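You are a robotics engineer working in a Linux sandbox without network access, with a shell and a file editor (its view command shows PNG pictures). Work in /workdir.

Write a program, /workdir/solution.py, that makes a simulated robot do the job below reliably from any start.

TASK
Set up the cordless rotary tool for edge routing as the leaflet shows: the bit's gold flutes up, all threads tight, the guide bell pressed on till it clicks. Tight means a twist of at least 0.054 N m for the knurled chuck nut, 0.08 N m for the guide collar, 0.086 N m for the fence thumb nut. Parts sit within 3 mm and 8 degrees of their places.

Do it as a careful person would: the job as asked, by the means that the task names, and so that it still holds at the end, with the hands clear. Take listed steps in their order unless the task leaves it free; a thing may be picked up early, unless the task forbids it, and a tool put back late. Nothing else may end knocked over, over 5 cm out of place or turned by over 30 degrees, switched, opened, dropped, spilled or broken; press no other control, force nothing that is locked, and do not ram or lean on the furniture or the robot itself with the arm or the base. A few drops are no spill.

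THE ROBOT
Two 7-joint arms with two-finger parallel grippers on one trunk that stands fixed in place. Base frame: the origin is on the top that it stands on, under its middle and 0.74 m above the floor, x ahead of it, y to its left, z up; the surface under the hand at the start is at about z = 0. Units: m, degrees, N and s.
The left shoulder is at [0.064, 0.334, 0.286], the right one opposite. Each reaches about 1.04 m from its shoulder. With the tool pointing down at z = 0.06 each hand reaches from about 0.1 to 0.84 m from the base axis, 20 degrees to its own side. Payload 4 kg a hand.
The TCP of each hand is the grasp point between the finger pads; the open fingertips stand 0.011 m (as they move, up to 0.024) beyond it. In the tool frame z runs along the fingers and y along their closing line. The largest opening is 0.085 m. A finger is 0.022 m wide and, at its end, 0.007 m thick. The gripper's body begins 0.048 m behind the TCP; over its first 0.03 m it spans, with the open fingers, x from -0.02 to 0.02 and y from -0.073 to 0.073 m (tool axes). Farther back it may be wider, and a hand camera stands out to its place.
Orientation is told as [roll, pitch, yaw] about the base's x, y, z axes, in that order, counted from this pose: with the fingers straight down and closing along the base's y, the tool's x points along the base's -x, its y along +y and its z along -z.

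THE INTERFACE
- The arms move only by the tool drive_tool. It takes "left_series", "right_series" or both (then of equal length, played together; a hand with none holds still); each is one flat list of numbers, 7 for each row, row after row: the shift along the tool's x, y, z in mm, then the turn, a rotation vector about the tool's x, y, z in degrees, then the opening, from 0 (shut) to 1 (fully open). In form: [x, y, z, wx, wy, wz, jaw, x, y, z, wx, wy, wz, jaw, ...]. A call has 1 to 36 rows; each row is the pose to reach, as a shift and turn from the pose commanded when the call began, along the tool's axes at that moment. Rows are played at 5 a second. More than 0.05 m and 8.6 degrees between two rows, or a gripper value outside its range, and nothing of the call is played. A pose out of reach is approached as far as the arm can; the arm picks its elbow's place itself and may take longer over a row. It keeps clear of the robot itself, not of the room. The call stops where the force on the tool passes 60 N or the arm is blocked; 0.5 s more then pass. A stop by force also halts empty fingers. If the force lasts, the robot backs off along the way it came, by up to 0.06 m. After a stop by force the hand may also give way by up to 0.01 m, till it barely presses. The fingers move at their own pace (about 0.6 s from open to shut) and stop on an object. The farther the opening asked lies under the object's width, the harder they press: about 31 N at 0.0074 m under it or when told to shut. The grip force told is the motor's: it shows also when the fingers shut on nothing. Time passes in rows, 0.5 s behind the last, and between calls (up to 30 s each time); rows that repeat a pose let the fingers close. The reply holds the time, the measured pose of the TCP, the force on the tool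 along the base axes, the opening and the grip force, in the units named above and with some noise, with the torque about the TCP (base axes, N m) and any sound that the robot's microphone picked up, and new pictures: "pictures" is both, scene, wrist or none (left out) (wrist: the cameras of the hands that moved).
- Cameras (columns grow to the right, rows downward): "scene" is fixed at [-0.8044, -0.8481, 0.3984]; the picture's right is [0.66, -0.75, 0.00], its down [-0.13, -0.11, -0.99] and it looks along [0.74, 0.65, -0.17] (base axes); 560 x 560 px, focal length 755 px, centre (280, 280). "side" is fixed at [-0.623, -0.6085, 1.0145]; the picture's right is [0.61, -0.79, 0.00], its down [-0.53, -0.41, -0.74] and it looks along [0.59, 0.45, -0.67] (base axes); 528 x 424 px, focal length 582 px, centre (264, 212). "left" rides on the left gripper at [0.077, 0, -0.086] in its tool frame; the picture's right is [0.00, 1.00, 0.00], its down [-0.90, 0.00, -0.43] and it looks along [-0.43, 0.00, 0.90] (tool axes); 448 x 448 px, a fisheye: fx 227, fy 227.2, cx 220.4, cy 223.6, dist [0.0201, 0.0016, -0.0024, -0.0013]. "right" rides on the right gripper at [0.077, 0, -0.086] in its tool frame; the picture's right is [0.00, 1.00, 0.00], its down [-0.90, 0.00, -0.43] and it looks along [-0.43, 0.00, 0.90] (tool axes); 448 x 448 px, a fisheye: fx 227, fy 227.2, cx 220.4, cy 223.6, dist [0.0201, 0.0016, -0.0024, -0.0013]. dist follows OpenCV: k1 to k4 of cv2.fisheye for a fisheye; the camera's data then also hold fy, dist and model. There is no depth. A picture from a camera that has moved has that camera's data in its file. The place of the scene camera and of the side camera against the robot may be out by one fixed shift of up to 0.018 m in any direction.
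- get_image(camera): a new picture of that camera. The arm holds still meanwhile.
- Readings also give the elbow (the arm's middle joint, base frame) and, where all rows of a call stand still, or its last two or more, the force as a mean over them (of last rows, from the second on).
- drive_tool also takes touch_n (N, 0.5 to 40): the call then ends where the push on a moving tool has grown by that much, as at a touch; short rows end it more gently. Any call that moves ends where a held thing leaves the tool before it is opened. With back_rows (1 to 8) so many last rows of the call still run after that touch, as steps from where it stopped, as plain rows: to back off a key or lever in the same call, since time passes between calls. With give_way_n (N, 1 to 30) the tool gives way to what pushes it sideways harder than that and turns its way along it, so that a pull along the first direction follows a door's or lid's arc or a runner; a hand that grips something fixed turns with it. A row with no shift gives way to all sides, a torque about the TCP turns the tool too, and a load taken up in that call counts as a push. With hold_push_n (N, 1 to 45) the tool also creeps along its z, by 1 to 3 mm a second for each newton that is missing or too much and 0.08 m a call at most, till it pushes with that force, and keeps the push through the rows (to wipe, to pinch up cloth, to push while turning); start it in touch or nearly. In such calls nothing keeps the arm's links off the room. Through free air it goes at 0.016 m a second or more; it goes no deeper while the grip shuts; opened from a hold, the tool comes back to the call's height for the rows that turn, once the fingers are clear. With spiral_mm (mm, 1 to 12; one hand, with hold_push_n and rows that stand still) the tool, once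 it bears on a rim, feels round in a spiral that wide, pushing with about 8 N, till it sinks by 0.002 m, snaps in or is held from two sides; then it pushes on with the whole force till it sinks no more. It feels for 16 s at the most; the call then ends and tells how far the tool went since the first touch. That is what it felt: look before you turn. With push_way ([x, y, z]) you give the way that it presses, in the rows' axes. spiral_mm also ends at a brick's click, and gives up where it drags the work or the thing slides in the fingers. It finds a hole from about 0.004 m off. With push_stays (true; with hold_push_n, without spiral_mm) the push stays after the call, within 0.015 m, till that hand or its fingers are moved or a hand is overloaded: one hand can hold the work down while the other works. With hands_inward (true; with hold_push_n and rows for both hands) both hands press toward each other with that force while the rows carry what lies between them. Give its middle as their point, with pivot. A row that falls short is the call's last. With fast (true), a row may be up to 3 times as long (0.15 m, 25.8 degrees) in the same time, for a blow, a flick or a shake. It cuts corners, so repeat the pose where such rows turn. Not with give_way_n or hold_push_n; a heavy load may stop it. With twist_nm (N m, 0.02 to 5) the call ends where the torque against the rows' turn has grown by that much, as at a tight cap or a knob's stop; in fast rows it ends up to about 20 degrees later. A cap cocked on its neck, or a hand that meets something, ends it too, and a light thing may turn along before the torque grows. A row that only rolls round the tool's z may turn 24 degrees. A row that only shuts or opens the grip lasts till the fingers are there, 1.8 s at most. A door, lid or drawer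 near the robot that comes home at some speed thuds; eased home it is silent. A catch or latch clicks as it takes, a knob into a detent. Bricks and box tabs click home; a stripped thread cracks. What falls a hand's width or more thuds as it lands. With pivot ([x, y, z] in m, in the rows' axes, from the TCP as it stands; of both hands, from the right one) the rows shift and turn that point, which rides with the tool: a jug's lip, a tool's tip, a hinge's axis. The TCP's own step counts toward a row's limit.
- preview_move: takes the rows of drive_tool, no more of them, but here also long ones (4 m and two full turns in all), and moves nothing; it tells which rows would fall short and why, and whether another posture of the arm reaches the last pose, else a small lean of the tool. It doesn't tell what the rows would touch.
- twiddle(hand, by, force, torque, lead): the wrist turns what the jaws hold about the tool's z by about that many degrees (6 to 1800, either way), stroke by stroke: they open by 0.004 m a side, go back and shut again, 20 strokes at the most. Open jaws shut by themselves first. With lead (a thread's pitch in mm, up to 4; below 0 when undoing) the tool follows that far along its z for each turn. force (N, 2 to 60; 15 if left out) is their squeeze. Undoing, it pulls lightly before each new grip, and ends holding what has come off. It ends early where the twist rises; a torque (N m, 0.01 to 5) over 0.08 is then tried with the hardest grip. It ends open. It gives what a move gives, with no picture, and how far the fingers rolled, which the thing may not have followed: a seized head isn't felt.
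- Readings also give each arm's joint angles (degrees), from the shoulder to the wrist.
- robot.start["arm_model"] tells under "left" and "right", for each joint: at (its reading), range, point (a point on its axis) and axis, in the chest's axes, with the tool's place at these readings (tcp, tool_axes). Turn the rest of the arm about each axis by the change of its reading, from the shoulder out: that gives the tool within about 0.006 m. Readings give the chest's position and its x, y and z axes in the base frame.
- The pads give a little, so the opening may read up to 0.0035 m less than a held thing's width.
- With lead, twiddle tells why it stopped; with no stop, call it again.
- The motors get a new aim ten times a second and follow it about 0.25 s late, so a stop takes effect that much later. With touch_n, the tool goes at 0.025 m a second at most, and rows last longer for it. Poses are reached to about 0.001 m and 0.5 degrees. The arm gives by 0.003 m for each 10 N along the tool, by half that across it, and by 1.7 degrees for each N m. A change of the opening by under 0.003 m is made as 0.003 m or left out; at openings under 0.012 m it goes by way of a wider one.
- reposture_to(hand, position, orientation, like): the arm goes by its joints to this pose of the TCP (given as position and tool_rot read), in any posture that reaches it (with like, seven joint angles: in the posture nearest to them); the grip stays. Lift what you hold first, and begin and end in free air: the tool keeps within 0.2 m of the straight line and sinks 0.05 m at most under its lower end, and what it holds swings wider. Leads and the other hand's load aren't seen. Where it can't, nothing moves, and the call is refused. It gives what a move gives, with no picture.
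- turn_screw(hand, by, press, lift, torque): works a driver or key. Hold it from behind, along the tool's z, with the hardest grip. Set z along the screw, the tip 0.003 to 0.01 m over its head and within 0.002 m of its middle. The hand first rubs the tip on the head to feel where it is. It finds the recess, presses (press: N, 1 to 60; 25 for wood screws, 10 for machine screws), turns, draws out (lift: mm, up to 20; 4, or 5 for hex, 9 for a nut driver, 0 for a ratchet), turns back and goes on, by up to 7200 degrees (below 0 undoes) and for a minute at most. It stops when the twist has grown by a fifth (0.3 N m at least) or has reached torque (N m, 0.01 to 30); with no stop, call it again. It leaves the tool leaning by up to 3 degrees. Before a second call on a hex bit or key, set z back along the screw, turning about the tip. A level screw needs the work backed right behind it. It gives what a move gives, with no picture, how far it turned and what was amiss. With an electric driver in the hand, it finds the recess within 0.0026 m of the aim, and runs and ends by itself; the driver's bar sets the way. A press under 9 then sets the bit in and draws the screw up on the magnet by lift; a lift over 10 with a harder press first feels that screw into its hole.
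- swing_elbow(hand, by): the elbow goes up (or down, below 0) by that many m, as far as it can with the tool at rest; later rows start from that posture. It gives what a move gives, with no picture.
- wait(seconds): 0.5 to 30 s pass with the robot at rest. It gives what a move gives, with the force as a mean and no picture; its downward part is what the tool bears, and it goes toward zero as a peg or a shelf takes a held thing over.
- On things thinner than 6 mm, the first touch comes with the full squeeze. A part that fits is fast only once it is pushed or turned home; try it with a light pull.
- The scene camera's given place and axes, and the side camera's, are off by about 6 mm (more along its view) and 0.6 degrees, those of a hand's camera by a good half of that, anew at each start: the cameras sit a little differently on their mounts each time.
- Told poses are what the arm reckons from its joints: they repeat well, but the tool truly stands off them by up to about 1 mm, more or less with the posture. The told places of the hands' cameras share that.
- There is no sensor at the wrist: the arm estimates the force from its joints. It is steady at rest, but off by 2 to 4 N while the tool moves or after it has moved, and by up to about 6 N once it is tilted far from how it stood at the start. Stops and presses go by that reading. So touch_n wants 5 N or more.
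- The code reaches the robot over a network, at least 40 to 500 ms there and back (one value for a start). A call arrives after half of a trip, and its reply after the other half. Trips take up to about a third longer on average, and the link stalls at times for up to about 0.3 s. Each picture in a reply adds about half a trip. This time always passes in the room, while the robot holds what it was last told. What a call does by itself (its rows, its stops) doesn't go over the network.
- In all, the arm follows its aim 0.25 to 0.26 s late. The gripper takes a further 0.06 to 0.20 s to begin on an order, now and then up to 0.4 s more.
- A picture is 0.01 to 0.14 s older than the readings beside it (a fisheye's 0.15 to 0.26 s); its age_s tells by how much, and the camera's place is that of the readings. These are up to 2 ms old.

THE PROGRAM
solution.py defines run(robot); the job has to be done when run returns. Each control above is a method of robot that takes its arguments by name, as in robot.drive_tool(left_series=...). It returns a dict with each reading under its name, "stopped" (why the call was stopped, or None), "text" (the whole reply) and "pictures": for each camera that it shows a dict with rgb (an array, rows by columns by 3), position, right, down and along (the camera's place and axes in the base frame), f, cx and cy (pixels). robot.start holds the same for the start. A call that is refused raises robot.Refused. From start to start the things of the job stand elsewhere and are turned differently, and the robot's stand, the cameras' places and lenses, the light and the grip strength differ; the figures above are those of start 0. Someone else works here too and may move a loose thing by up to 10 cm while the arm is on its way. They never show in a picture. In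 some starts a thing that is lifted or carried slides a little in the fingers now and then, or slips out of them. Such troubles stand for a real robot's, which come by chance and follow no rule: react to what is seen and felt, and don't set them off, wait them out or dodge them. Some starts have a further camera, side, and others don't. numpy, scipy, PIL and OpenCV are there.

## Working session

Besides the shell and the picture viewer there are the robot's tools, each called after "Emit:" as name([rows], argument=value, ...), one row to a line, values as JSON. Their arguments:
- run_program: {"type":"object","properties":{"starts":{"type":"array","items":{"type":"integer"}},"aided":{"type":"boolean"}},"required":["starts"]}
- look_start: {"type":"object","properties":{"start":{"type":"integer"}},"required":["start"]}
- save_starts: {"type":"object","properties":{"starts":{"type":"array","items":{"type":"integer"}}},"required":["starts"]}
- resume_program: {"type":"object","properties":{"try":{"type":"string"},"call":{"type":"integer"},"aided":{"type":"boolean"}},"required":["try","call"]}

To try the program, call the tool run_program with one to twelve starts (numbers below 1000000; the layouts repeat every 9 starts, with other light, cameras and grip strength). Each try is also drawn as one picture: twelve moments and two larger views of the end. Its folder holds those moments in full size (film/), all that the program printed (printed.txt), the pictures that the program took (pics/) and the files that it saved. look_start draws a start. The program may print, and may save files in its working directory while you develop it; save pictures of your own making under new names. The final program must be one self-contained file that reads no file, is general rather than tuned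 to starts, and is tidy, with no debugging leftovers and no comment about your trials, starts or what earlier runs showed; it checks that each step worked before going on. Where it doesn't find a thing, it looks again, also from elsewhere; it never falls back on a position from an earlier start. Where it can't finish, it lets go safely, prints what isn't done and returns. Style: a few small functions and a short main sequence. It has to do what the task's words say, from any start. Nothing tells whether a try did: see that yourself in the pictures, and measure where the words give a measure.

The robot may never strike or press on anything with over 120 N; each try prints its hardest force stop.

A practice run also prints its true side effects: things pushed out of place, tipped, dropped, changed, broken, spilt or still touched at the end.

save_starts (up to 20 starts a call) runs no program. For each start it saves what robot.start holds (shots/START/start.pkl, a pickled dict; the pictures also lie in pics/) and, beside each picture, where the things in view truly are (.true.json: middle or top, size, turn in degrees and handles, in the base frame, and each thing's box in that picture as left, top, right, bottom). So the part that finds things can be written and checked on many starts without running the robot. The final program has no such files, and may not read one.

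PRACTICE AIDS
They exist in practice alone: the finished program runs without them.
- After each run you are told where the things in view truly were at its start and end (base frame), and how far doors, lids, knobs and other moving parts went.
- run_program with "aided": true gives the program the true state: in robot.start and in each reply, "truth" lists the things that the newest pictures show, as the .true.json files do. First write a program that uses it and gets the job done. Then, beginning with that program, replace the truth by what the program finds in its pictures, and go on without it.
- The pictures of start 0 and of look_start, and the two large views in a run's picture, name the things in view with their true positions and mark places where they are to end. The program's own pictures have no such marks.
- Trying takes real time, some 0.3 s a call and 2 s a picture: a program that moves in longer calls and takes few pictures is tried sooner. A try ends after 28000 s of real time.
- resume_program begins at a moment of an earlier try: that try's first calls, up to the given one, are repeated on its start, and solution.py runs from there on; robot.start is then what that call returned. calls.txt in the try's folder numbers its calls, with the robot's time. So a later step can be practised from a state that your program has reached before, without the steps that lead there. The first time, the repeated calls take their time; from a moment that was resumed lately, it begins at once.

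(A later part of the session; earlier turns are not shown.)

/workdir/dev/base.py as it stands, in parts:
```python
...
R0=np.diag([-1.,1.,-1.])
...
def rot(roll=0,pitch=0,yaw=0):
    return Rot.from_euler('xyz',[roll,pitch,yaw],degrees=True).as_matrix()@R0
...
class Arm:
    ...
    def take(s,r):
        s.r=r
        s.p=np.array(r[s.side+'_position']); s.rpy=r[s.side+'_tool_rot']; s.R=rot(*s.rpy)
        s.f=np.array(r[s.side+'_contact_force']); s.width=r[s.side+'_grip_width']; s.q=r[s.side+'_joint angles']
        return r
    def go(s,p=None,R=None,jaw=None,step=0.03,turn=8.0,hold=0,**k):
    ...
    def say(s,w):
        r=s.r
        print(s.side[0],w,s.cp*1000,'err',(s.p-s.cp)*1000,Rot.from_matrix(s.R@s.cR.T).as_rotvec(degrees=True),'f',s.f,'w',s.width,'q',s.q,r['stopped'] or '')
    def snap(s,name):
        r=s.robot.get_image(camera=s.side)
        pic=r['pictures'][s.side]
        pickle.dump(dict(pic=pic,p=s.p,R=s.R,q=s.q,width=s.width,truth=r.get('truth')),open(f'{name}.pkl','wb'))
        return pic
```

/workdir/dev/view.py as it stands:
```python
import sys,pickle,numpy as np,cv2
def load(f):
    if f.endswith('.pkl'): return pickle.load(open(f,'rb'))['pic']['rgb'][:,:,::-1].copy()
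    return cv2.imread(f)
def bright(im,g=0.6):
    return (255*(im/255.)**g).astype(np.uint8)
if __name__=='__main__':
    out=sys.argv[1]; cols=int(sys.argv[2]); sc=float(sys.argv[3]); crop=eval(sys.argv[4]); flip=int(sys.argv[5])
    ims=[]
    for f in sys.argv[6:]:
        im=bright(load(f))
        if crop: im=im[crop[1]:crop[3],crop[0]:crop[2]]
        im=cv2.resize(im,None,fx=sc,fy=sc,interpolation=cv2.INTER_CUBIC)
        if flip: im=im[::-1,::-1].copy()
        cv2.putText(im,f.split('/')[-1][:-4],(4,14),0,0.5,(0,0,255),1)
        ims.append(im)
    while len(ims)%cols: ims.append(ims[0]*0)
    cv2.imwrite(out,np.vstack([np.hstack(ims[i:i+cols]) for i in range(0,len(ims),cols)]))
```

View /workdir/runs/005_start7/film.png

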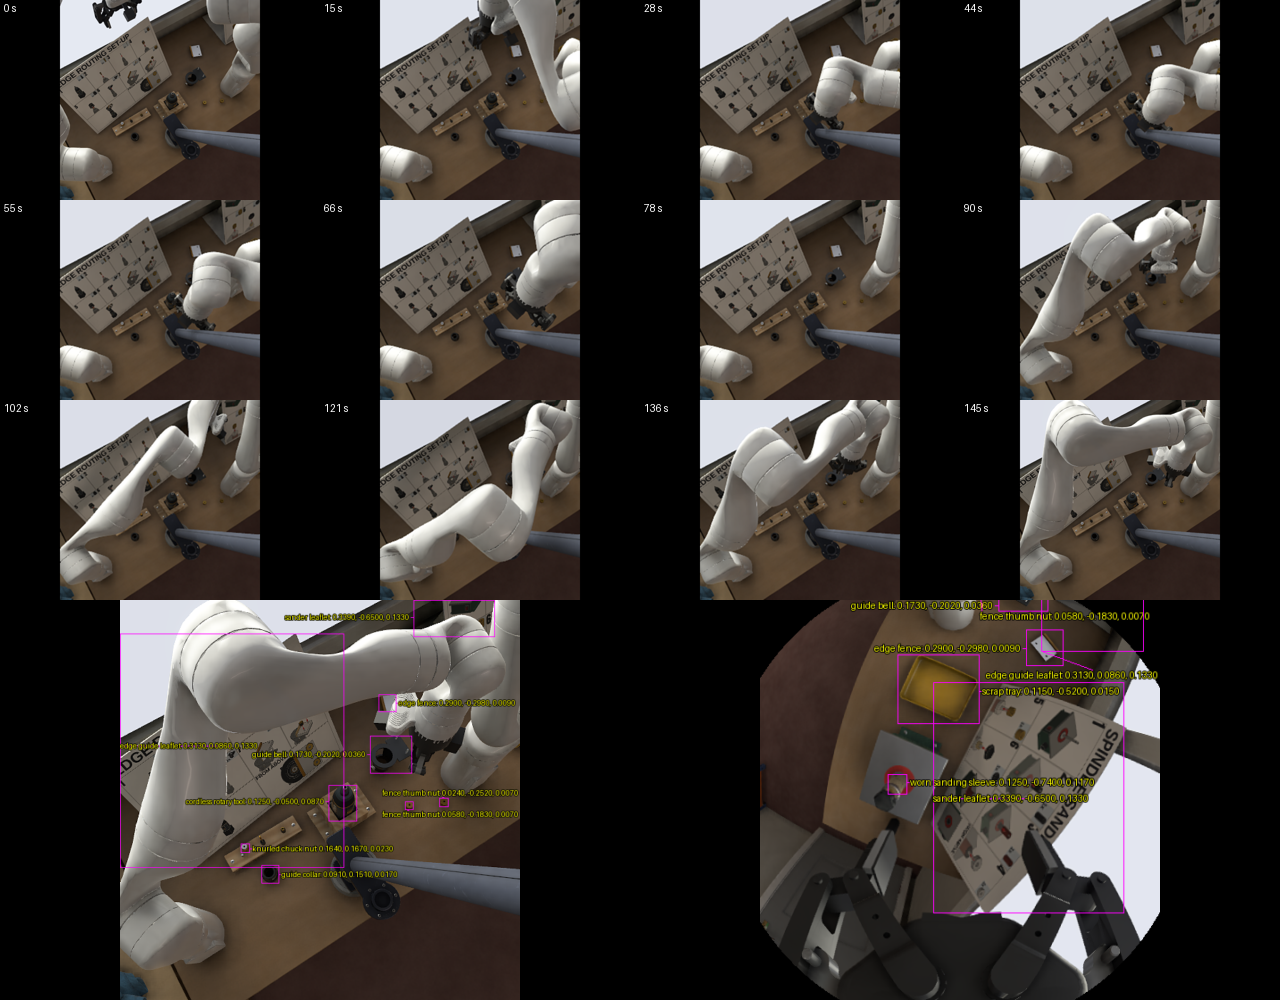

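```bash
cd /workdir
cat dev/base.py > solution.py; cat >> solution.py <<'E'
def short(r): return [l for l in r['text'].split('\n') if not l.startswith(('left_','right_','chest','t:'))]
def rep(a,p,R,like):
    r=a.take(a.robot.reposture_to(hand=a.side,position=list(map(float,p)),orientation=list(map(float,R)),like=like)); a.cp=np.array(p,float); a.cR=rot(*R); a.say('rep'); print(short(r))
def prev(a,poses,jaw):
    rows=[]
    for p,R in poses:
        rows+=list(a.cR.T@(np.array(p)-a.cp)*1000)+list(Rot.from_matrix(a.cR.T@R).as_rotvec(degrees=True))+[jaw]
    r=a.robot.preview_move(**{a.side+'_series':[float(x) for x in rows]})
    return r
def run(robot):
    L=Arm(robot,'left'); A=Arm(robot,'right')
    print(L.q,A.q)
    A.go([A.p[0],A.p[1],0.45]); L.go([L.p[0],L.p[1],0.45])
    rep(A,[0.2,-0.75,0.42],[0,0,-170],[-70,15,0,75,0,90,-80])
    rep(L,[0.2,-0.15,0.4],[0,0,90],[74,25,0,65,0,90,10])
    L.go([0.15,-0.15,0.25],jaw=0.35)
    for yaw in (0,45,90,135,180):
        r=prev(L,[([0.1,-0.17,0.2],rot(0,0,yaw)),([0.024,-0.18,0.2],rot(0,0,yaw)),([0.024,-0.18,0.03],rot(0,0,yaw)),([0.024,-0.252,0.03],rot(0,0,yaw))],0.35)
        print(yaw,list(r),r['text'])
E
```

```text
(no output)
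```

Emit:
run_program(starts=[7], aided=true)

```text
start 7: the program ran to its end; ended at 23 s after 10 calls; force stops 0; side effects: none; picture: runs/006_start7/film.png
truly, at the start (base frame, m): collet middle [0.155, 0.08, 0.023], turned -90.0 degrees; fluted trimming bit middle [0.155, 0.13, 0.041], turned -90.0 degrees; edge fence middle [0.29, -0.298, 0.009], turned -112.0 degrees; knurled chuck nut middle [0.164, 0.167, 0.023], turned -89.0 degrees; guide collar middle [0.091, 0.151, 0.017], turned -86.0 degrees; guide bell middle [0.173, -0.202, 0.036], turned -92.0 degrees; fence thumb nut middle [0.058, -0.183, 0.007], turned -91.0 degrees; fence thumb nut middle [0.024, -0.252, 0.007], turned -70.0 degrees; edge guide leaflet middle [0.313, 0.086, 0.133], turned -82.0 degrees; cordless rotary tool middle [0.125, -0.05, 0.087], turned -90.0 degrees; sander leaflet middle [0.339, -0.65, 0.133], turned -90.0 degrees; scrap tray middle [0.115, -0.52, 0.015], turned -90.0 degrees
truly, at the end (base frame, m): fluted trimming bit middle [0.155, 0.13, 0.041], turned -90.0 degrees; edge fence middle [0.29, -0.298, 0.009], turned -112.0 degrees; knurled chuck nut middle [0.164, 0.167, 0.023], turned -89.0 degrees; guide collar middle [0.091, 0.151, 0.017], turned -86.0 degrees; guide bell middle [0.173, -0.202, 0.036], turned -92.0 degrees; fence thumb nut middle [0.058, -0.183, 0.007], turned -91.0 degrees; fence thumb nut middle [0.024, -0.252, 0.007], turned -70.0 degrees; cordless rotary tool middle [0.125, -0.05, 0.087], turned -90.0 degrees; worn sanding sleeve middle [0.125, -0.74, 0.117], turned -90.0 degrees; edge guide leaflet middle [0.313, 0.086, 0.133], turned -82.0 degrees; sander leaflet middle [0.339, -0.65, 0.133], turned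 -90.0 degrees; new rubber drum middle [0.145, -0.91, 0.03], turned -90.0 degrees; scrap tray middle [0.115, -0.52, 0.015], turned -90.0 degrees
[33.9, 22.0, -20.2, 71.6, 7.4, 87.7, 127.0] [-96.6, -27.9, -54.4, 109.8, -22.4, 87.7, -133.4]
r rep [ 200. -750.  420.] err [-0.4 -0.1  0.2] [ 0.1   0.02 -0.1 ] f [-0.6  2.1  0.8] w 0.0851 q [-104.1, 27.8, -61.0, 62.3, 24.6, 102.3, 61.7] 
[]
l rep [ 200. -150.  400.] err [ 0.  -0.1 -0.4] [ 0.3  0.1 -0.2] f [0.2 0.1 0.1] w 0.0851 q [71.2, 27.3, -4.8, 53.9, 2.2, 99.3, 15.1] 
[]
0 ['stopped', 'text', 'left hand would fall short', 'truth', 'pictures'] left hand would fall short: row 4 (row 4: the arm would meet the robot's body; short by 0.033 m and 0.0 degrees; no clear posture reaches the last pose from here; it does with the tool turned by [-30.0, 0.0, 0.0] degrees about the base axes)
45 ['stopped', 'text', 'left hand would fall short', 'truth', 'pictures'] left hand would fall short: row 4 (row 4: the arm would meet the robot's body; short by 0.03 m and 0.0 degrees; no clear posture reaches the last pose from here; it does with the tool turned by [-21.0, -21.0, 0.0] degrees about the base axes)
90 ['stopped', 'text', 'left hand would fall short', 'truth', 'pictures'] left hand would fall short: row 3, 4 (row 3: the arm would meet the other arm; short by 0.167 m and 0.0 degrees; no clear posture reaches the last pose from here; it does with the tool turned by [0.0, -30.0, 0.0] degrees about the base axes)
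135 ['stopped', 'text', 'left hand would fall short', 'truth', 'pictures'] left hand would fall short: row 4 (row 4: the arm would meet the robot's body; short by 0.053 m and 0.0 degrees; no clear posture reaches the last pose from here; it does with the tool turned by [-21.0, -21.0, 0.0] degrees about the base axes)
180 ['stopped', 'text', 'left hand would fall short', 'truth', 'pictures'] left hand would fall short: row 4 (row 4: the arm would meet the robot's body; short by 0.033 m and 0.0 degrees; no clear posture reaches the last pose from here; it does with the tool turned by [-21.0, -21.0, 0.0] degrees about the base axes)
```

```bash
cd /workdir; python3 - <<'E'
import pickle
for s in range(18):
    d=pickle.load(open(f'shots/{s}/start.pkl','rb'))
    print(s,[round(x) for x in d['left_joint angles']],[round(x) for x in d['right_joint angles']])
import numpy as np
d=pickle.load(open('shots/1/start.pkl','rb'))
E
cat dev/base.py > solution.py; cat >> solution.py <<'E'
def short(r): return [l for l in r['text'].split('\n') if not l.startswith(('left_','right_','chest','t:'))]
def rep(a,p,R,like):
    r=a.take(a.robot.reposture_to(hand=a.side,position=list(map(float,p)),orientation=list(map(float,R)),like=like)); a.cp=np.array(p,float); a.cR=rot(*R); a.say('rep'); print(short(r))
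def run(robot):
    L=Arm(robot,'left'); A=Arm(robot,'right')
    T={}
    for t in robot.start['truth']: T.setdefault(t['name'].split()[-1] if 'thumb' not in t['name'] else 'thumb',[]).append(np.array(t['centre']))
    A.go([0.3,-0.35,0.45]); L.go([0.3,L.p[1],0.45]); L.go([0.3,0.3,0.45])
    rep(L,[0.2,0.72,0.42],[0,0,170],[-70,5,0,80,0,90,60])
    rep(A,[0.22,-0.1,0.42],[0,0,-60],[55,-5,0,90,0,95,60])
    def views(a,name,c,z,yaws):
        a.go([c[0],c[1],max(z,a.cp[2])],rot(0,0,yaws[0])); a.go([c[0],c[1],z])
        for i,y in enumerate(yaws):
            a.go(R=rot(0,0,y),turn=20); a.take(robot.wait(seconds=0.5)); a.snap(f'{name}{i}')
            if name=='tool': a.say(name)
        a.say(name)
    A.go([0.16,0.1,0.3],rot()); A.take(robot.wait(seconds=0.5)); A.snap('surveyA')
    views(A,'tool',T['tool'][0],0.19,[0,-60,-120,-180])
    A.go([0.15,0.1,0.21],rot(0,0,-60))
    views(A,'collet',T['collet'][0],0.09,[45,0,-45])
    views(A,'bit',T['bit'][0],0.09,[-45,0,45])
    views(A,'nut',T['nut'][0],0.09,[45,0,-45])
    A.go(A.cp+[0,0,0.05])
    views(A,'collar',T['collar'][0],0.11,[-130,-90,-50])
    A.go(A.cp+[0,0,0.15]); A.go([0.22,-0.1,0.42],rot(0,0,-60))
    rep(A,[0.2,-0.72,0.42],[0,0,-170],[-70,5,0,80,0,90,60])
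    rep(L,[0.22,0.1,0.42],[0,0,60],[55,-5,0,90,0,95,60])
    L.go([0.2,-0.18,0.3],rot()); L.take(robot.wait(seconds=0.5)); L.snap('surveyL')
    views(L,'bell',T['bell'][0],0.1,[-30,15,60])
    views(L,'fence',T['fence'][0],0.1,[60,15,-30])
    for i,c in enumerate(T['thumb']):
        L.go([L.cp[0],L.cp[1],0.2]); L.go([0.16,-0.17,0.2],rot(0,0,110));  L.go([0.1,-0.17,0.2],rot(0,0,200))
        c=c.copy(); d=c[:2]-[0.06,-0.33]; c[:2]=[0.06,-0.33]+d*max(1,0.14/np.linalg.norm(d))
        views(L,f'thumb{i}',c,0.1,[180,220,260])
E
```

```text
0 [46, 24, -3, 82, 1, 74, 131] [94, -22, 64, 100, 20, 90, 148]
1 [33, 23, -22, 76, 8, 83, 126] [111, -33, 66, 103, 29, 91, 132]
2 [53, 24, 7, 68, -3, 89, 133] [-20, -2, -2, 94, 0, 88, -162]
3 [52, 23, 6, 80, -2, 78, 134] [-4, 6, 31, 95, -3, 80, -145]
4 [39, 11, 0, 76, 0, 92, 141] [-38, 7, -56, 95, 6, 82, 161]
5 [46, 20, -1, 72, 0, 88, 133] [-107, -37, -62, 111, -32, 88, -129]
6 [50, 22, 4, 66, -1, 92, 133] [-97, -28, -53, 112, -22, 86, -131]
7 [34, 22, -20, 72, 7, 88, 127] [-97, -28, -54, 110, -22, 88, -133]
8 [37, 17, -7, 86, 2, 78, 136] [106, -26, 64, 93, 24, 98, 139]
9 [33, 23, -22, 76, 8, 82, 126] [94, -34, 68, 101, 32, 93, 152]
10 [43, 17, -1, 72, 0, 91, 136] [-98, -28, -60, 101, -24, 94, -140]
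11 [49, 20, 5, 67, -2, 93, 135] [-6, 2, 23, 88, -1, 90, -150]
12 [52, 25, 4, 75, -2, 80, 131] [-96, -28, -52, 116, -22, 82, -130]
13 [35, 9, -3, 80, 0, 91, 142] [119, -30, 71, 95, 28, 95, 132]
14 [50, 22, 2, 67, -1, 91, 133] [-100, -30, -57, 109, -25, 89, -132]
15 [48, 23, -2, 72, 1, 85, 131] [-96, -27, -55, 113, -22, 84, -134]
16 [50, 28, 2, 37, -1, 115, 132] [-137, -46, -60, 100, -40, 104, -105]
17 [31, 18, -17, 83, 5, 79, 132] [90, -26, 56, 97, 21, 98, 146]
```

Emit:
run_program(starts=[7,4], aided=true)

```text
start 7: the program ran to its end; ended at 176 s after 125 calls; force stops 2, the hardest at 65 N; side effects: none; picture: runs/007_start7/film.png
truly, at the start (base frame, m): collet middle [0.155, 0.08, 0.023], turned -90.0 degrees; fluted trimming bit middle [0.155, 0.13, 0.041], turned -90.0 degrees; edge fence middle [0.29, -0.298, 0.009], turned -112.0 degrees; knurled chuck nut middle [0.164, 0.167, 0.023], turned -89.0 degrees; guide collar middle [0.091, 0.151, 0.017], turned -86.0 degrees; guide bell middle [0.173, -0.202, 0.036], turned -92.0 degrees; fence thumb nut middle [0.058, -0.183, 0.007], turned -91.0 degrees; fence thumb nut middle [0.024, -0.252, 0.007], turned -70.0 degrees; edge guide leaflet middle [0.313, 0.086, 0.133], turned -82.0 degrees; cordless rotary tool middle [0.125, -0.05, 0.087], turned -90.0 degrees; sander leaflet middle [0.339, -0.65, 0.133], turned -90.0 degrees; scrap tray middle [0.115, -0.52, 0.015], turned -90.0 degrees
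truly, at the end (base frame, m): fluted trimming bit middle [0.155, 0.13, 0.041], turned -90.0 degrees; edge fence middle [0.29, -0.298, 0.009], turned -112.0 degrees; knurled chuck nut middle [0.164, 0.167, 0.023], turned -89.0 degrees; guide collar middle [0.091, 0.151, 0.017], turned -86.0 degrees; guide bell middle [0.173, -0.202, 0.036], turned -92.0 degrees; fence thumb nut middle [0.058, -0.183, 0.007], turned -91.0 degrees; fence thumb nut middle [0.024, -0.252, 0.007], turned -70.0 degrees; cordless rotary tool middle [0.125, -0.05, 0.087], turned -90.0 degrees; scrap tray middle [0.115, -0.52, 0.015], turned -90.0 degrees; edge guide leaflet middle [0.313, 0.086, 0.133], turned -82.0 degrees
manded pose is now the measured one']
l go [ 173.  -202.   423.1] err [-16.6   3.9   5.4] [ 0.2   2.09 -1.38] f [-0.2  0.2 -0.6] w 0.0851 q [63.6, 42.6, -58.2, 32.4, 37.3, 115.5, 116.5] 
['stops so far: 3, the hardest at 65 N']
l bell [ 173. -202.  100.] err [ 1.1 -0.6  0.4] [-0.05 -0.09  0.2 ] f [-0.5 -1.1  0. ] w 0.0851 q [84.9, 43.4, 12.4, 82.7, -10.4, 55.0, 49.9] 
l go [ 290. -298.  100.] err [-30.9  27.    0.7] [0.  0.  0.2] f [-1.7 -1.1 -0.9] w 0.0851 q [76.4, 54.6, 11.4, 58.2, -10.0, 68.0, 53.8] 
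['stops so far: 3, the hardest at 65 N']
l go [ 290. -298.  100.] err [-31.2  27.2   0.9] [-0.05 -0.09 -0.  ] f [-1.8 -1.2 -1. ] w 0.0851 q [76.4, 54.5, 11.4, 58.4, -10.0, 67.9, 53.8] 
['stops so far: 3, the hardest at 65 N']
l fence [ 258.8 -270.8  100.9] err [-0.1 -0.6 -0.8] [-0.17  0.1  -0.  ] f [-0.7 -0.4  0.7] w 0.0851 q [76.4, 54.5, 11.5, 58.4, -10.3, 67.9, 144.3] 
l go [ 258.8 -270.8  200. ] err [ -0.1   0.2 -72.9] [0. 0. 0.] f [-1.  -0.6 -0.5] w 0.0851 q [96.7, 82.9, 109.8, 58.0, -94.5, 110.5, 171.8] 
['stops so far: 3, the hardest at 65 N']
l go [ 160. -170.  200.] err [ 73.3 -75.1 -54.8] [  -0.12   -0.2  -104.2 ] f [ 0.8 -1.  -0.6] w 0.0851 q [103.3, 74.1, 96.5, 66.8, -77.8, 101.9, 139.9] 
['stops so far: 3, the hardest at 65 N']
l go [ 100. -170.  200.] err [ 22.1 -12.7  -8.5] [ 0.08  0.06 28.5 ] f [-0.7 -0.2 -0.4] w 0.0851 q [52.8, 81.8, -116.5, 80.4, 85.5, 117.3, 175.3] 
['stops so far: 3, the hardest at 65 N']
l go [  58.  -183.   191.5] err [63.3  0.7 -0.2] [ 0.14 -0.05 48.  ] f [-0.4 -0.2 -0.3] w 0.0851 q [52.9, 81.8, -116.3, 80.5, 85.4, 117.2, 175.6] 
['stops so far: 3, the hardest at 65 N']
l thumb0 [  58. -183.  100.] err [ 0.3  0.7 -0.7] [-0.12  0.08 39.2 ] f [-1.5 -2.1 -1.5] w 0.0851 q [56.0, 61.1, -69.6, 88.3, 59.1, 73.0, 106.5] 
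l go [ 160. -170.  200.] err [-63.3  28.9  -1.3] [  0.03   0.11 108.6 ] f [-0.9  0.   0.8] w 0.0851 q [52.0, 80.9, -117.7, 89.4, 80.1, 117.3, 175.4] 
['stops so far: 3, the hardest at 65 N']
l go [ 100. -170.  200.] err [-4.7 28.9 -1. ] [ 0.   0.  18.7] f [-0.8 -0.3  0.3] w 0.0851 q [52.1, 80.8, -117.5, 89.3, 80.0, 117.3, 175.2] 
['stops so far: 3, the hardest at 65 N']
l go [   1.33 -202.89  199.  ] err [92.27 61.39 -0.1 ] [ 0.   0.  38.2] f [-0.1 -0.1  0.1] w 0.0851 q [52.4, 80.7, -117.5, 89.2, 80.0, 117.2, 175.5] 
['stops so far: 3, the hardest at 65 N']
l thumb1 [   1.33 -202.89  100.  ] err [-0.43 -0.01 -0.1 ] [-0.09 -0.12 36.7 ] f [-1.9 -0.4 -0.6] w 0.0851 q [66.3, 58.5, -61.7, 82.8, 53.0, 70.5, 108.9]

start 4: the program ran to its end; ended at 149 s after 125 calls; force stops 2, the hardest at 66 N; side effects: none; picture: runs/007_start4/film.png
truly, at the start (base frame, m): collet middle [0.155, 0.13, 0.023], turned -90.0 degrees; fluted trimming bit middle [0.155, 0.18, 0.041], turned -90.0 degrees; edge fence middle [0.256, -0.209, 0.009], turned -95.0 degrees; knurled chuck nut middle [0.141, 0.235, 0.023], turned -90.0 degrees; guide collar middle [0.034, 0.123, 0.017], turned -96.0 degrees; guide bell middle [0.15, -0.155, 0.036], turned -111.0 degrees; fence thumb nut middle [0.008, -0.13, 0.007], turned -104.0 degrees; fence thumb nut middle [0.014, -0.088, 0.007], turned -81.0 degrees; edge guide leaflet middle [0.333, 0.119, 0.133], turned -91.0 degrees; cordless rotary tool middle [0.125, 0.0, 0.087], turned -90.0 degrees; sander leaflet middle [0.339, -0.6, 0.133], turned -90.0 degrees
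truly, at the end (base frame, m): fluted trimming bit middle [0.155, 0.18, 0.041], turned -90.0 degrees; edge fence middle [0.256, -0.209, 0.009], turned -95.0 degrees; knurled chuck nut middle [0.141, 0.235, 0.023], turned -90.0 degrees; guide collar middle [0.034, 0.123, 0.017], turned -96.0 degrees; guide bell middle [0.15, -0.155, 0.036], turned -111.0 degrees; fence thumb nut middle [0.008, -0.13, 0.007], turned -104.0 degrees; fence thumb nut middle [0.014, -0.088, 0.007], turned -81.0 degrees; cordless rotary tool middle [0.125, 0.0, 0.087], turned -90.0 degrees; edge guide leaflet middle [0.333, 0.119, 0.133], turned -91.0 degrees; scrap tray middle [0.115, -0.47, 0.015], turned -90.0 degrees
 [6.3, -1.7, -0.3, 85.6, -2.9, 94.2, 68.9] stopped (right hand): the arm was blocked; the commanded pose is now the measured one
['stops so far: 1', 'stopped (right hand): the arm was blocked; the commanded pose is now the measured one']
l rep [220. 100. 420.] err [157.4 406.5  15.3] [-3.24 -6.23 69.09] f [ 1.1 -0.5 -1.5] w 0.0853 q [-35.4, 2.6, -3.9, 80.8, -2.6, 90.6, 82.1] stopped (left hand): the force on the tool passed its limit at 66 N (the readings are from after the stop); the commanded pose is now the measured one
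['stops so far: 2, the hardest at 66 N', 'stopped (left hand): the force on the tool passed its limit at 66 N (the readings are from after the stop); the commanded pose is now the measured one']
l go [ 200. -180.  300.] err [176.1 696.3 132.3] [ -2.71 -10.22 124.48] f [ 0.1  2.3 -0.2] w 0.0853 q [-33.5, 1.5, -5.3, 82.7, 3.0, 87.7, 83.5] stopped in row 4 (left hand): the force on the tool passed its limit at 65 N (the readings are from after the stop); the commanded pose is now the measured one
['stops so far: 3, the hardest at 66 N', 'stopped in row 4 (left hand): the force on the tool passed its limit at 65 N (the readings are from after the stop); the commanded pose is now the measured one']
l go [ 150.  -155.   432.3] err [-11.7   3.3   2.9] [ 0.36  1.99 -0.99] f [ 0.8  0.8 -0.9] w 0.0853 q [56.0, 35.9, -62.0, 46.8, 31.5, 110.8, 110.7] 
['stops so far: 3, the hardest at 66 N']
l go [ 150. -155.  100.] err [ 2.2 -0.7  0.7] [-0.14 -0.03  0.  ] f [-0.1  1.   0.1] w 0.0853 q [48.1, 50.9, -53.6, 91.4, 43.1, 61.1, 97.7] 
l go [ 150. -155.  100.] err [ 3.3 -0.2  1.3] [-0.24 -0.21  0.1 ] f [3.  1.1 0.7] w 0.0853 q [49.4, 49.7, -52.4, 92.5, 44.3, 60.3, 94.9] 
['stops so far: 3, the hardest at 66 N']
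l bell [ 153.3 -155.2  101.3] err [-0.7 -0.8  0.2] [ 0.19  0.12 -0.2 ] f [1.  2.5 1.3] w 0.0853 q [86.9, 38.1, 12.5, 93.5, -10.3, 49.7, 49.9] 
l fence [ 256. -209.  100.] err [-1.  -0.4  0.1] [-0.05 -0.09  0.  ] f [0.2 2.8 0.1] w 0.0853 q [45.7, 58.1, -53.0, 73.7, 46.2, 70.0, 109.5] 
l thumb0 [   8. -130.  100.] err [-0.5 -0.7  0. ] [-0.08  0.12 -0.  ] f [ 1.3  0.2 -0.6] w 0.0853 q [107.2, 35.2, 16.5, 100.5, -13.3, 46.1, -164.3] 
l go [ 14. -88. 100.] err [-0.9  0.1  7.2] [ 0.2 -0.   0. ] f [ 1.5  1.5 -0.3] w 0.0853 q [98.1, 30.0, 2.6, 107.8, -2.0, 42.4, -94.3] 
['stops so far: 3, the hardest at 66 N']
l thumb1 [ 13.1 -87.9 107.2] err [ 0.  -0.3  0.4] [  0.08   0.07 -80.  ] f [ 1.4  1.4 -0.1] w 0.0853 q [98.1, 30.0, 2.6, 107.9, -2.0, 42.3, -94.3]
```

View /workdir/runs/007_start4/film.png

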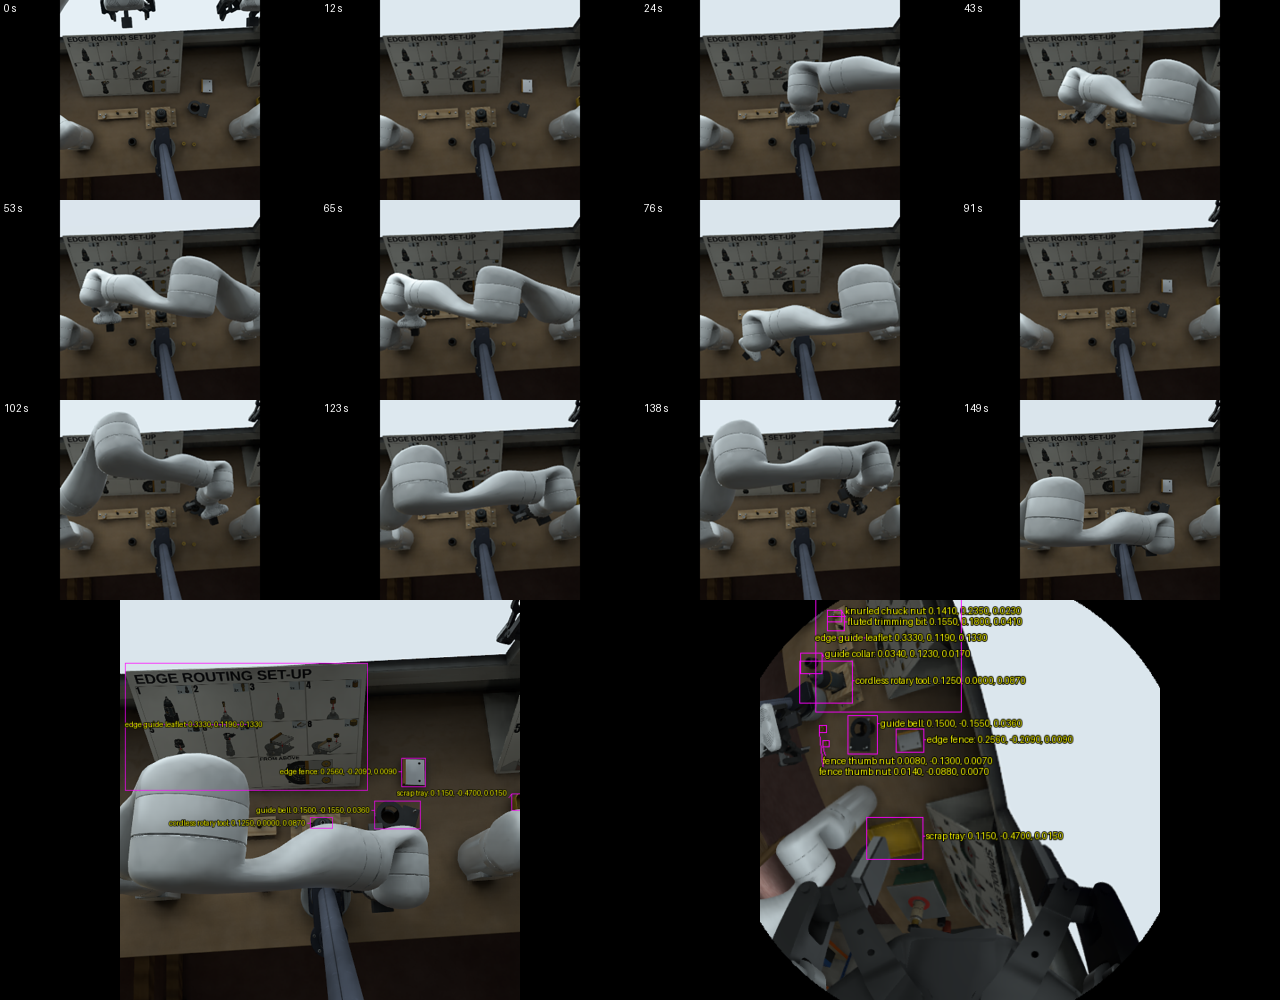

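```bash
cd /workdir; head -20 runs/007_start4/printed.txt | grep -v '^\[' | cut -c1-230; python3 - <<'E'
import pickle,numpy as np
for s in (0,5,12,16):
    d=pickle.load(open(f'shots/{s}/start.pkl','rb'))
    p=d['pictures']['right']; g=p['rgb'].astype(float).mean(2)
    col=g[150:330,215:225].mean(1); v=150+np.argmax(col>150)
    th=(v-p['cy'])/p['fy']; 
    print(s,p['position'],v,np.degrees(th)+25.4)
E
```

```text
l rep [200. 720. 420.] err [-0.3  0.3  0. ] [-0.1   0.02  0.1 ] f [ 1.2  2.2 -0.1] w 0.0853 q [-78.7, 14.7, -11.8, 69.0, 3.0, 96.7, 77.6] 
r rep [ 220. -100.  420.] err [ 0.2  0.1 -0.3] [-0.04 -0.14  0.1 ] f [-0.4 -3.9  0.4] w 0.0853 q [54.3, -4.5, -0.7, 90.2, 0.1, 94.3, 65.1] 
r tool [125.   0. 190.] err [-0.3  0.  -0.2] [-0.1  0.  -0.2] f [-0.3 -1.3  0.1] w 0.0853 q [65.4, 13.5, -16.0, 115.8, 4.8, 51.4, 95.8] 
r tool [125.   0. 190.] err [-0.1  0.  -0.5] [-0.07 -0.27  0.  ] f [-1.9 -0.5 -0.6] w 0.0853 q [102.1, 13.1, 28.0, 117.0, -7.5, 51.6, 50.0] 
r tool [125.   0. 190.] err [ 0.1 -0.6  0.1] [0.15 0.26 0.1 ] f [-1.4 -1.5  0. ] w 0.0853 q [131.4, 21.6, 69.4, 118.0, -24.7, 56.6, 11.0] 
r tool [125.   0. 190.] err [-0.2 -0.4  0.2] [ 0.1 -0.2  0. ] f [-1.4 -0.9 -1.3] w 0.0853 q [138.3, 34.0, 88.1, 118.1, -37.7, 65.8, -33.2] 
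r tool [125.   0. 190.] err [-0.2 -0.4  0.2] [ 0.1 -0.2  0. ] f [-1.4 -0.9 -1.3] w 0.0853 q [138.3, 34.0, 88.1, 118.1, -37.7, 65.8, -33.2] 
r collet [155. 130.  90.] err [0.1 0.2 0.3] [-0.07  0.07  0.  ] f [-0.1 -1.9 -1.5] w 0.0853 q [106.4, 42.7, 45.1, 100.3, -37.0, 53.1, 89.4] 
r bit [155. 180.  90.] err [-0.1 -0.2 -0.1] [ 0.07 -0.07  0.1 ] f [-0.6 -0.8 -1.1] w 0.0853 q [66.5, 43.6, -21.6, 88.2, 18.9, 51.7, 130.6] 
r go [141. 235.  90.] err [ 1.  -5.6 -0.9] [-0.14 -0.    0.1 ] f [-2.4 -3.5 -0.2] w 0.0853 q [70.1, 48.9, -21.6, 76.9, 19.2, 57.9, 129.8] 
r go [141. 235.  90.] err [ 1.4 -5.9 -0.5] [ 0.21 -0.07 -0.  ] f [-2.3 -3.5 -0.9] w 0.0853 q [70.0, 48.7, -21.7, 77.2, 19.2, 57.6, 129.8] 
r nut [142.4 229.1  89.5] err [-0.1  0.3  0.3] [-0.07  0.36 43.1 ] f [-0.1 -1.1 -1.3] w 0.0853 q [88.0, 46.7, 12.2, 77.7, -10.9, 56.9, 104.5] 
r go [142.4 229.1 139.5] err [  0.    0.2 -49.7] [-0.07  0.36 43.1 ] f [-0.1 -1.1 -1.4] w 0.0853 q [88.0, 46.7, 12.2, 77.7, -10.9, 56.9, 104.5] 
r go [ 34. 123. 110.] err [108.4 106.3 -20.2] [  0.24   0.38 128.1 ] f [-0.1 -1.1 -1.3] w 0.0853 q [88.0, 46.7, 12.2, 77.7, -10.9, 56.9, 104.5] 
0 [ 0.2652 -0.3068  0.4557] 247 31.301061798442458
5 [ 0.2517 -0.3222  0.3829] 290 42.144893308400825
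12 [ 0.1986 -0.3668  0.3879] 307 46.43198948675645
16 [ 0.2847 -0.4053  0.4209] 250 32.05760818285816
```

```bash
cd /workdir
A=runs/007_start7; B=runs/007_start4; python3 dev/view.py dev/a.png 6 2.2 "(160,150,280,290)" 1 $A/tool[012].pkl $B/tool[012].pkl $A/collet?.pkl $B/collet?.pkl $A/bit?.pkl $B/bit?.pkl $A/nut?.pkl $A/collar?.pkl
```

```text
(no output)
```

View /workdir/dev/a.png

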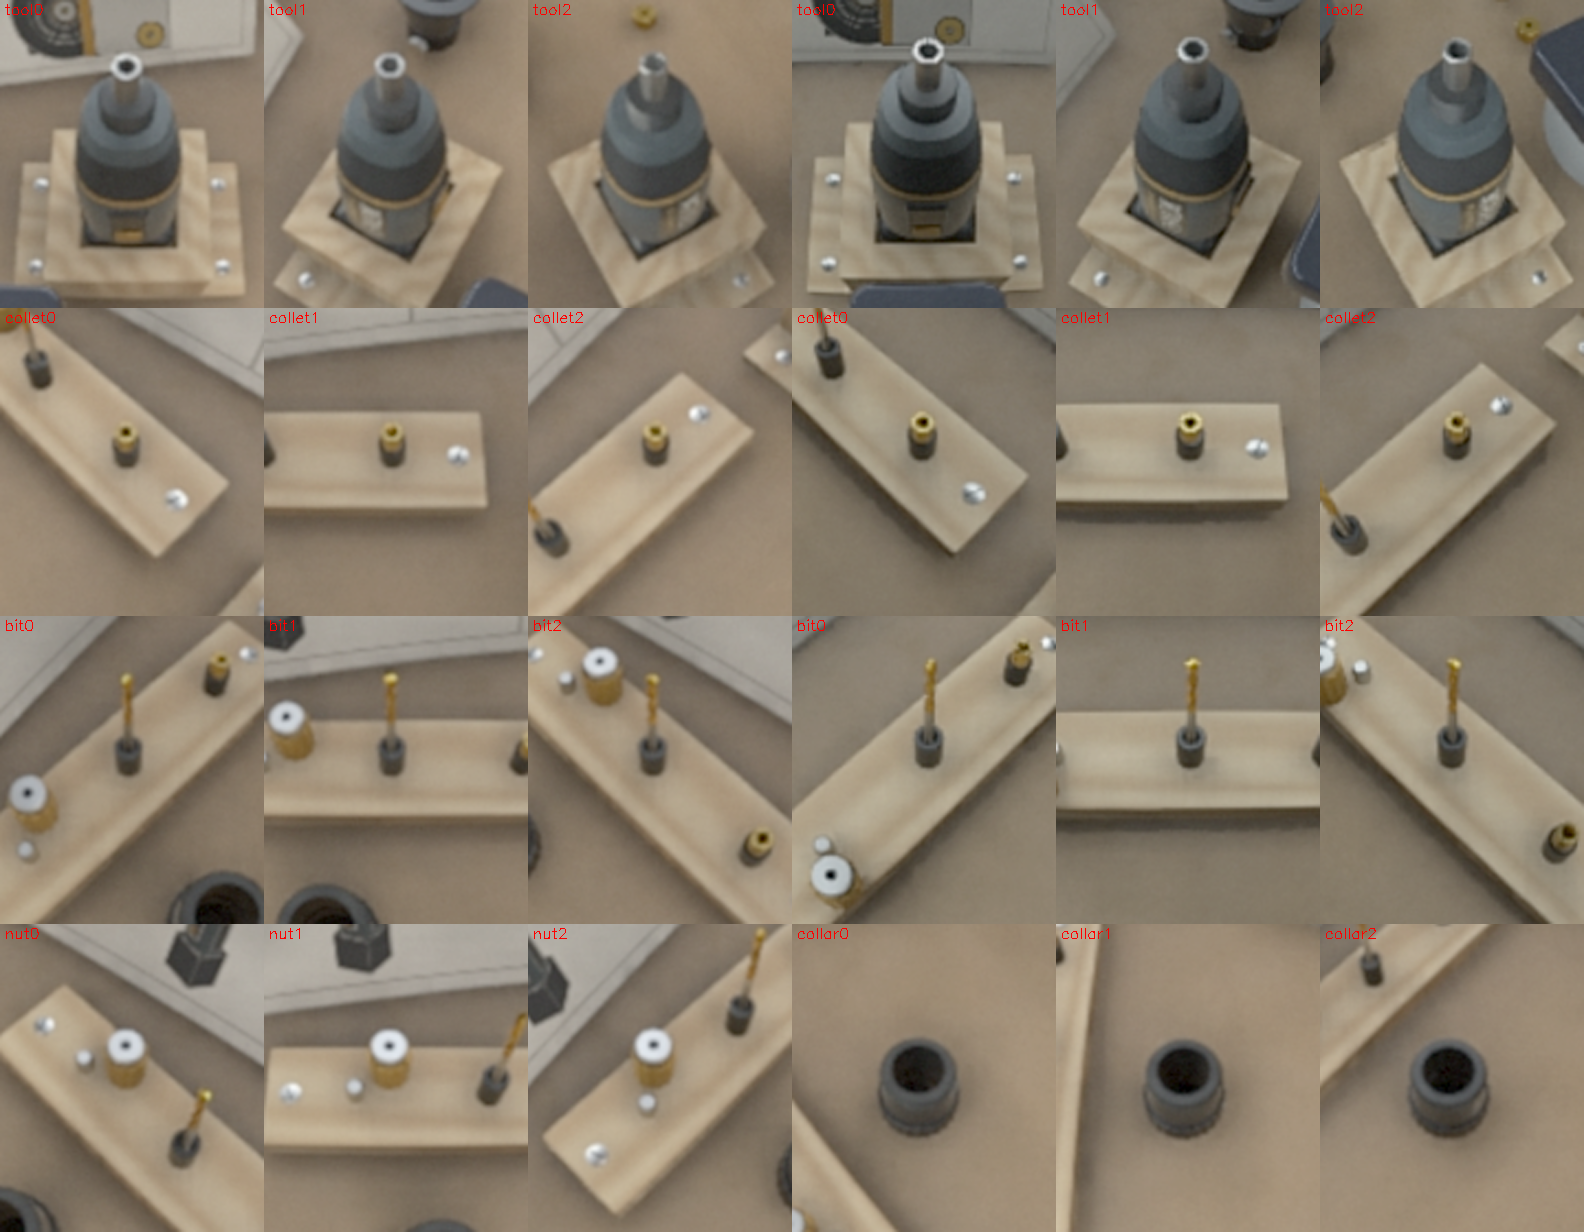

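```bash
cd /workdir; cat > dev/cam.py <<'E'
import numpy as np, cv2, pickle, glob
from scipy.spatial.transform import Rotation as Rot
from scipy.optimize import least_squares
np.set_printoptions(precision=2,suppress=True,linewidth=200)
class View:
    def __init__(s,pic,mount=np.zeros(6)):
        s.pic=pic; s.rgb=pic['rgb']; s.k=np.array(pic['dist']); s.f=np.array([pic['f'],pic['fy']]); s.c=np.array([pic['cx'],pic['cy']])
        s.R0=Rot.from_matrix(np.array([pic['right'],pic['down'],pic['along']]).T).as_matrix(); s.p0=np.array(pic['position']); s.set(mount)
    def set(s,m):
        s.p=s.p0+s.R0@m[:3]; s.R=s.R0@Rot.from_rotvec(m[3:]).as_matrix(); return s
    def project(s,P):
        q=(np.asarray(P)-s.p)@s.R; r=np.hypot(q[...,0],q[...,1])+1e-12; t=np.arctan2(r,q[...,2]); t2=t*t
        d=t*(1+t2*(s.k[0]+t2*(s.k[1]+t2*(s.k[2]+t2*s.k[3]))))
        return q[...,:2]*(d/r)[...,None]*s.f+s.c
    def ray(s,uv):
        x=(np.asarray(uv,float)-s.c)/s.f; d=np.linalg.norm(x,axis=-1)+1e-12; t=d.copy()
        for _ in range(6): t2=t*t; t=d/(1+t2*(s.k[0]+t2*(s.k[1]+t2*(s.k[2]+t2*s.k[3]))))
        return np.concatenate([x*(np.sin(t)/d)[...,None],np.cos(t)[...,None]],-1)@s.R.T
    def plane(s,uv,z):
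        d=s.ray(uv); return s.p+d*((z-s.p[2])/d[...,2])[...,None]
def load(f,m=np.zeros(6)): return View(pickle.load(open(f,'rb'))['pic'],m)
E
cat > dev/ba.py <<'E'
import sys; sys.path.insert(0,'dev')
from cam import *
def feats(v):
    g=cv2.cvtColor(v.rgb,cv2.COLOR_RGB2GRAY); g=(255*(g/255.)**0.6).astype(np.uint8)
    m=np.zeros_like(g); cv2.circle(m,(222,223),235,255,-1); m[255:]=0
    k,d=cv2.SIFT_create(contrastThreshold=0.015,enable_precise_upscale=True).detectAndCompute(g,m)
    return np.array([x.pt for x in k]),d
def pairs(V):
    F=[feats(v) for v in V]; out=[]
    for i in range(len(V)):
        for j in range(i):
            mm=cv2.BFMatcher().knnMatch(F[i][1],F[j][1],k=2)
            g=[(a.queryIdx,a.trainIdx) for a,b in mm if a.distance<0.7*b.distance]
            if len(g)>5:
                g=np.array(g); out.append((i,j,F[i][0][g[:,0]],F[j][0][g[:,1]]))
    return out
def res(V,P,m,off=None):
    for n,v in enumerate(V):
        v.set(m)
        if off is not None: v.p=v.p+off[n]
    o=[]
    for i,j,a,b in P:
        ra,rb=V[i].ray(a),V[j].ray(b); t=V[i].p-V[j].p
        e=(np.cross(ra,rb)@t); w=np.sqrt((np.cross(t,ra)**2).sum(1)+(np.cross(t,rb)**2).sum(1))
        o.append(227*e/w)
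    return np.concatenate(o)
if __name__=='__main__':
  for names in (['tool?'],['collet?','bit?','nut?'],['collar?','surveyA','bit?'],['tool?','collet?','bit?','nut?','collar?','surveyA']):
    fs=[f for n in names for f in sorted(glob.glob(f'{sys.argv[1]}/{n}.pkl'))]
    V=[load(f) for f in fs]; P=pairs(V); P=[p for p in P if np.linalg.norm(V[p[0]].p-V[p[1]].p)>0.02]
    sc=np.r_[[0.004]*3,[0.006]*3]
    x=np.zeros(6)
    for fsn in (3,1,0.4): 
        r=least_squares(lambda x:np.r_[res(V,P,x*sc),0.3*x],x,loss='cauchy',f_scale=fsn); x=r.x
    e=res(V,P,x*sc); cov=np.linalg.inv(r.jac.T@r.jac)*0.09
    print(names,len(e),(abs(e)<1).sum(),'med',np.median(abs(e)).round(2),x[:3]*4,np.degrees(x[3:]*0.006),'sd',np.sqrt(np.diag(cov))*np.r_[[4]*3,[0.34]*3])
  n=len(V)
  r=least_squares(lambda y:np.r_[res(V,P,y[:6]*sc,y[6:].reshape(n,3)*0.0005),0.3*y],np.r_[x,np.zeros(3*n)],loss='cauchy',f_scale=0.4); y=r.x
  e=res(V,P,y[:6]*sc,y[6:].reshape(n,3)*0.0005); print(np.median(abs(e)),y[:3]*4,np.degrees(y[3:6]*0.006))
  for f,o in zip(fs,y[6:].reshape(n,3)): print(f.split('/')[-1],o*0.5,pickle.load(open(f,'rb'))['q'])
E
python3 dev/ba.py runs/007_start7; python3 dev/ba.py runs/007_start4 | head -9
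```

```text
['tool?'] 336 248 med 0.25 [  -4.6     0.12 -254.98] [0.25 0.15 0.15] sd [  2.3    4.   142.02   0.09   0.18   0.36]
['collet?', 'bit?', 'nut?'] 1004 648 med 0.49 [ -2.56  19.4  -54.15] [0.01 0.44 0.26] sd [0.09 3.97 8.36 0.07 0.03 0.03]
['collar?', 'surveyA', 'bit?'] 398 196 med 1.04 [-2.03 -5.37 -1.94] [-0.07  0.24 -0.06] sd [0.22 2.28 4.74 0.06 0.07 0.1 ]
['tool?', 'collet?', 'bit?', 'nut?', 'collar?', 'surveyA'] 2867 1682 med 0.6 [ -1.89  20.47 -55.67] [0.09 0.13 0.12] sd [0.07 2.84 5.98 0.02 0.02 0.01]
0.5544460573574613 [-1.73 -5.12 -1.67] [0.11 0.12 0.06]
tool0.pkl [0.08 0.07 0.48] [61.2, 7.4, -17.1, 123.4, 2.9, 49.6, 99.9]
tool1.pkl [-0.23  0.48 -0.06] [97.7, 6.5, 23.4, 124.5, -3.5, 49.7, 47.9]
tool2.pkl [-0.02  0.13  0.31] [134.2, 10.6, 66.9, 125.5, -12.8, 50.9, 0.5]
tool3.pkl [0.05 0.1  0.67] [144.8, 20.0, 86.6, 125.7, -24.6, 55.6, -43.7]
collet0.pkl [ 0.22 -0.13  0.28] [86.0, 32.0, 13.3, 109.4, -11.3, 39.7, 158.8]
collet1.pkl [ 0.1  -0.18  0.1 ] [95.7, 33.5, 27.2, 109.7, -22.3, 41.9, 124.5]
collet2.pkl [ 0.18 -0.16 -0.07] [105.0, 36.7, 41.6, 110.0, -33.6, 46.0, 90.2]
bit0.pkl [-0.05 -0.28  0.06] [104.3, 41.5, 41.4, 100.3, -34.1, 51.5, 87.0]
bit1.pkl [-0.13  0.06 -0.16] [83.7, 36.4, 8.3, 99.4, -6.8, 44.6, 107.4]
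bit2.pkl [-0.31  0.09  0.14] [61.9, 39.6, -25.5, 98.3, 22.1, 47.4, 127.4]
nut0.pkl [-0.47 -0.07  0.07] [62.8, 43.4, -25.6, 90.1, 22.4, 51.8, 128.5]
nut1.pkl [ 0.2  -0.05 -0.29] [83.1, 40.3, 8.2, 91.2, -7.1, 49.2, 107.9]
nut2.pkl [ 0.11 -0.12 -0.75] [91.6, 41.4, 22.4, 91.6, -19.2, 51.0, 72.8]
collar0.pkl [ 0.08 -0.09 -0.46] [113.5, 41.6, 44.4, 96.7, -34.2, 56.1, -6.6]
collar1.pkl [ 0.03  0.1  -0.29] [107.6, 38.8, 33.9, 96.4, -25.9, 53.0, 26.5]
collar2.pkl [-0.1  -0.19 -0.32] [89.5, 35.8, 5.3, 95.6, -4.2, 48.8, 47.5]
surveyA.pkl [0.08 0.53 0.18] [66.8, 19.7, -14.2, 84.5, 4.9, 76.5, 98.7]
['tool?'] 270 186 med 0.36 [  2.67 -20.27   0.45] [ 1.09 -0.26  0.03] sd [ 0.79 15.4   4.04  0.12  0.16  0.33]
['collet?', 'bit?', 'nut?'] 826 496 med 0.51 [ 1.57 -0.39 -4.81] [ 0.49 -0.09  0.32] sd [0.14 2.79 5.8  0.1  0.05 0.03]
['collar?', 'surveyA', 'bit?'] 388 242 med 0.5 [ 1.76 -1.9  -1.59] [ 0.37 -0.16  0.01] sd [0.13 1.95 4.08 0.05 0.04 0.05]
['tool?', 'collet?', 'bit?', 'nut?', 'collar?', 'surveyA'] 2725 1532 med 0.65 [ 2.06 -2.85  1.09] [ 0.5  -0.3   0.18] sd [0.06 1.59 3.35 0.01 0.02 0.01]
0.5844879124097843 [ 2.08 -1.91 -0.59] [ 0.53 -0.27  0.09]
tool0.pkl [ 0.04 -0.04  0.08] [65.4, 13.5, -16.0, 115.8, 4.8, 51.4, 95.8]
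tool1.pkl [0.24 0.09 0.12] [102.1, 13.1, 28.0, 117.0, -7.5, 51.6, 50.0]
tool2.pkl [-0.32 -0.03  0.3 ] [131.4, 21.6, 69.4, 118.0, -24.7, 56.6, 11.0]
tool3.pkl [-0.07 -0.11  1.16] [138.3, 34.0, 88.1, 118.1, -37.7, 65.8, -33.2]
```

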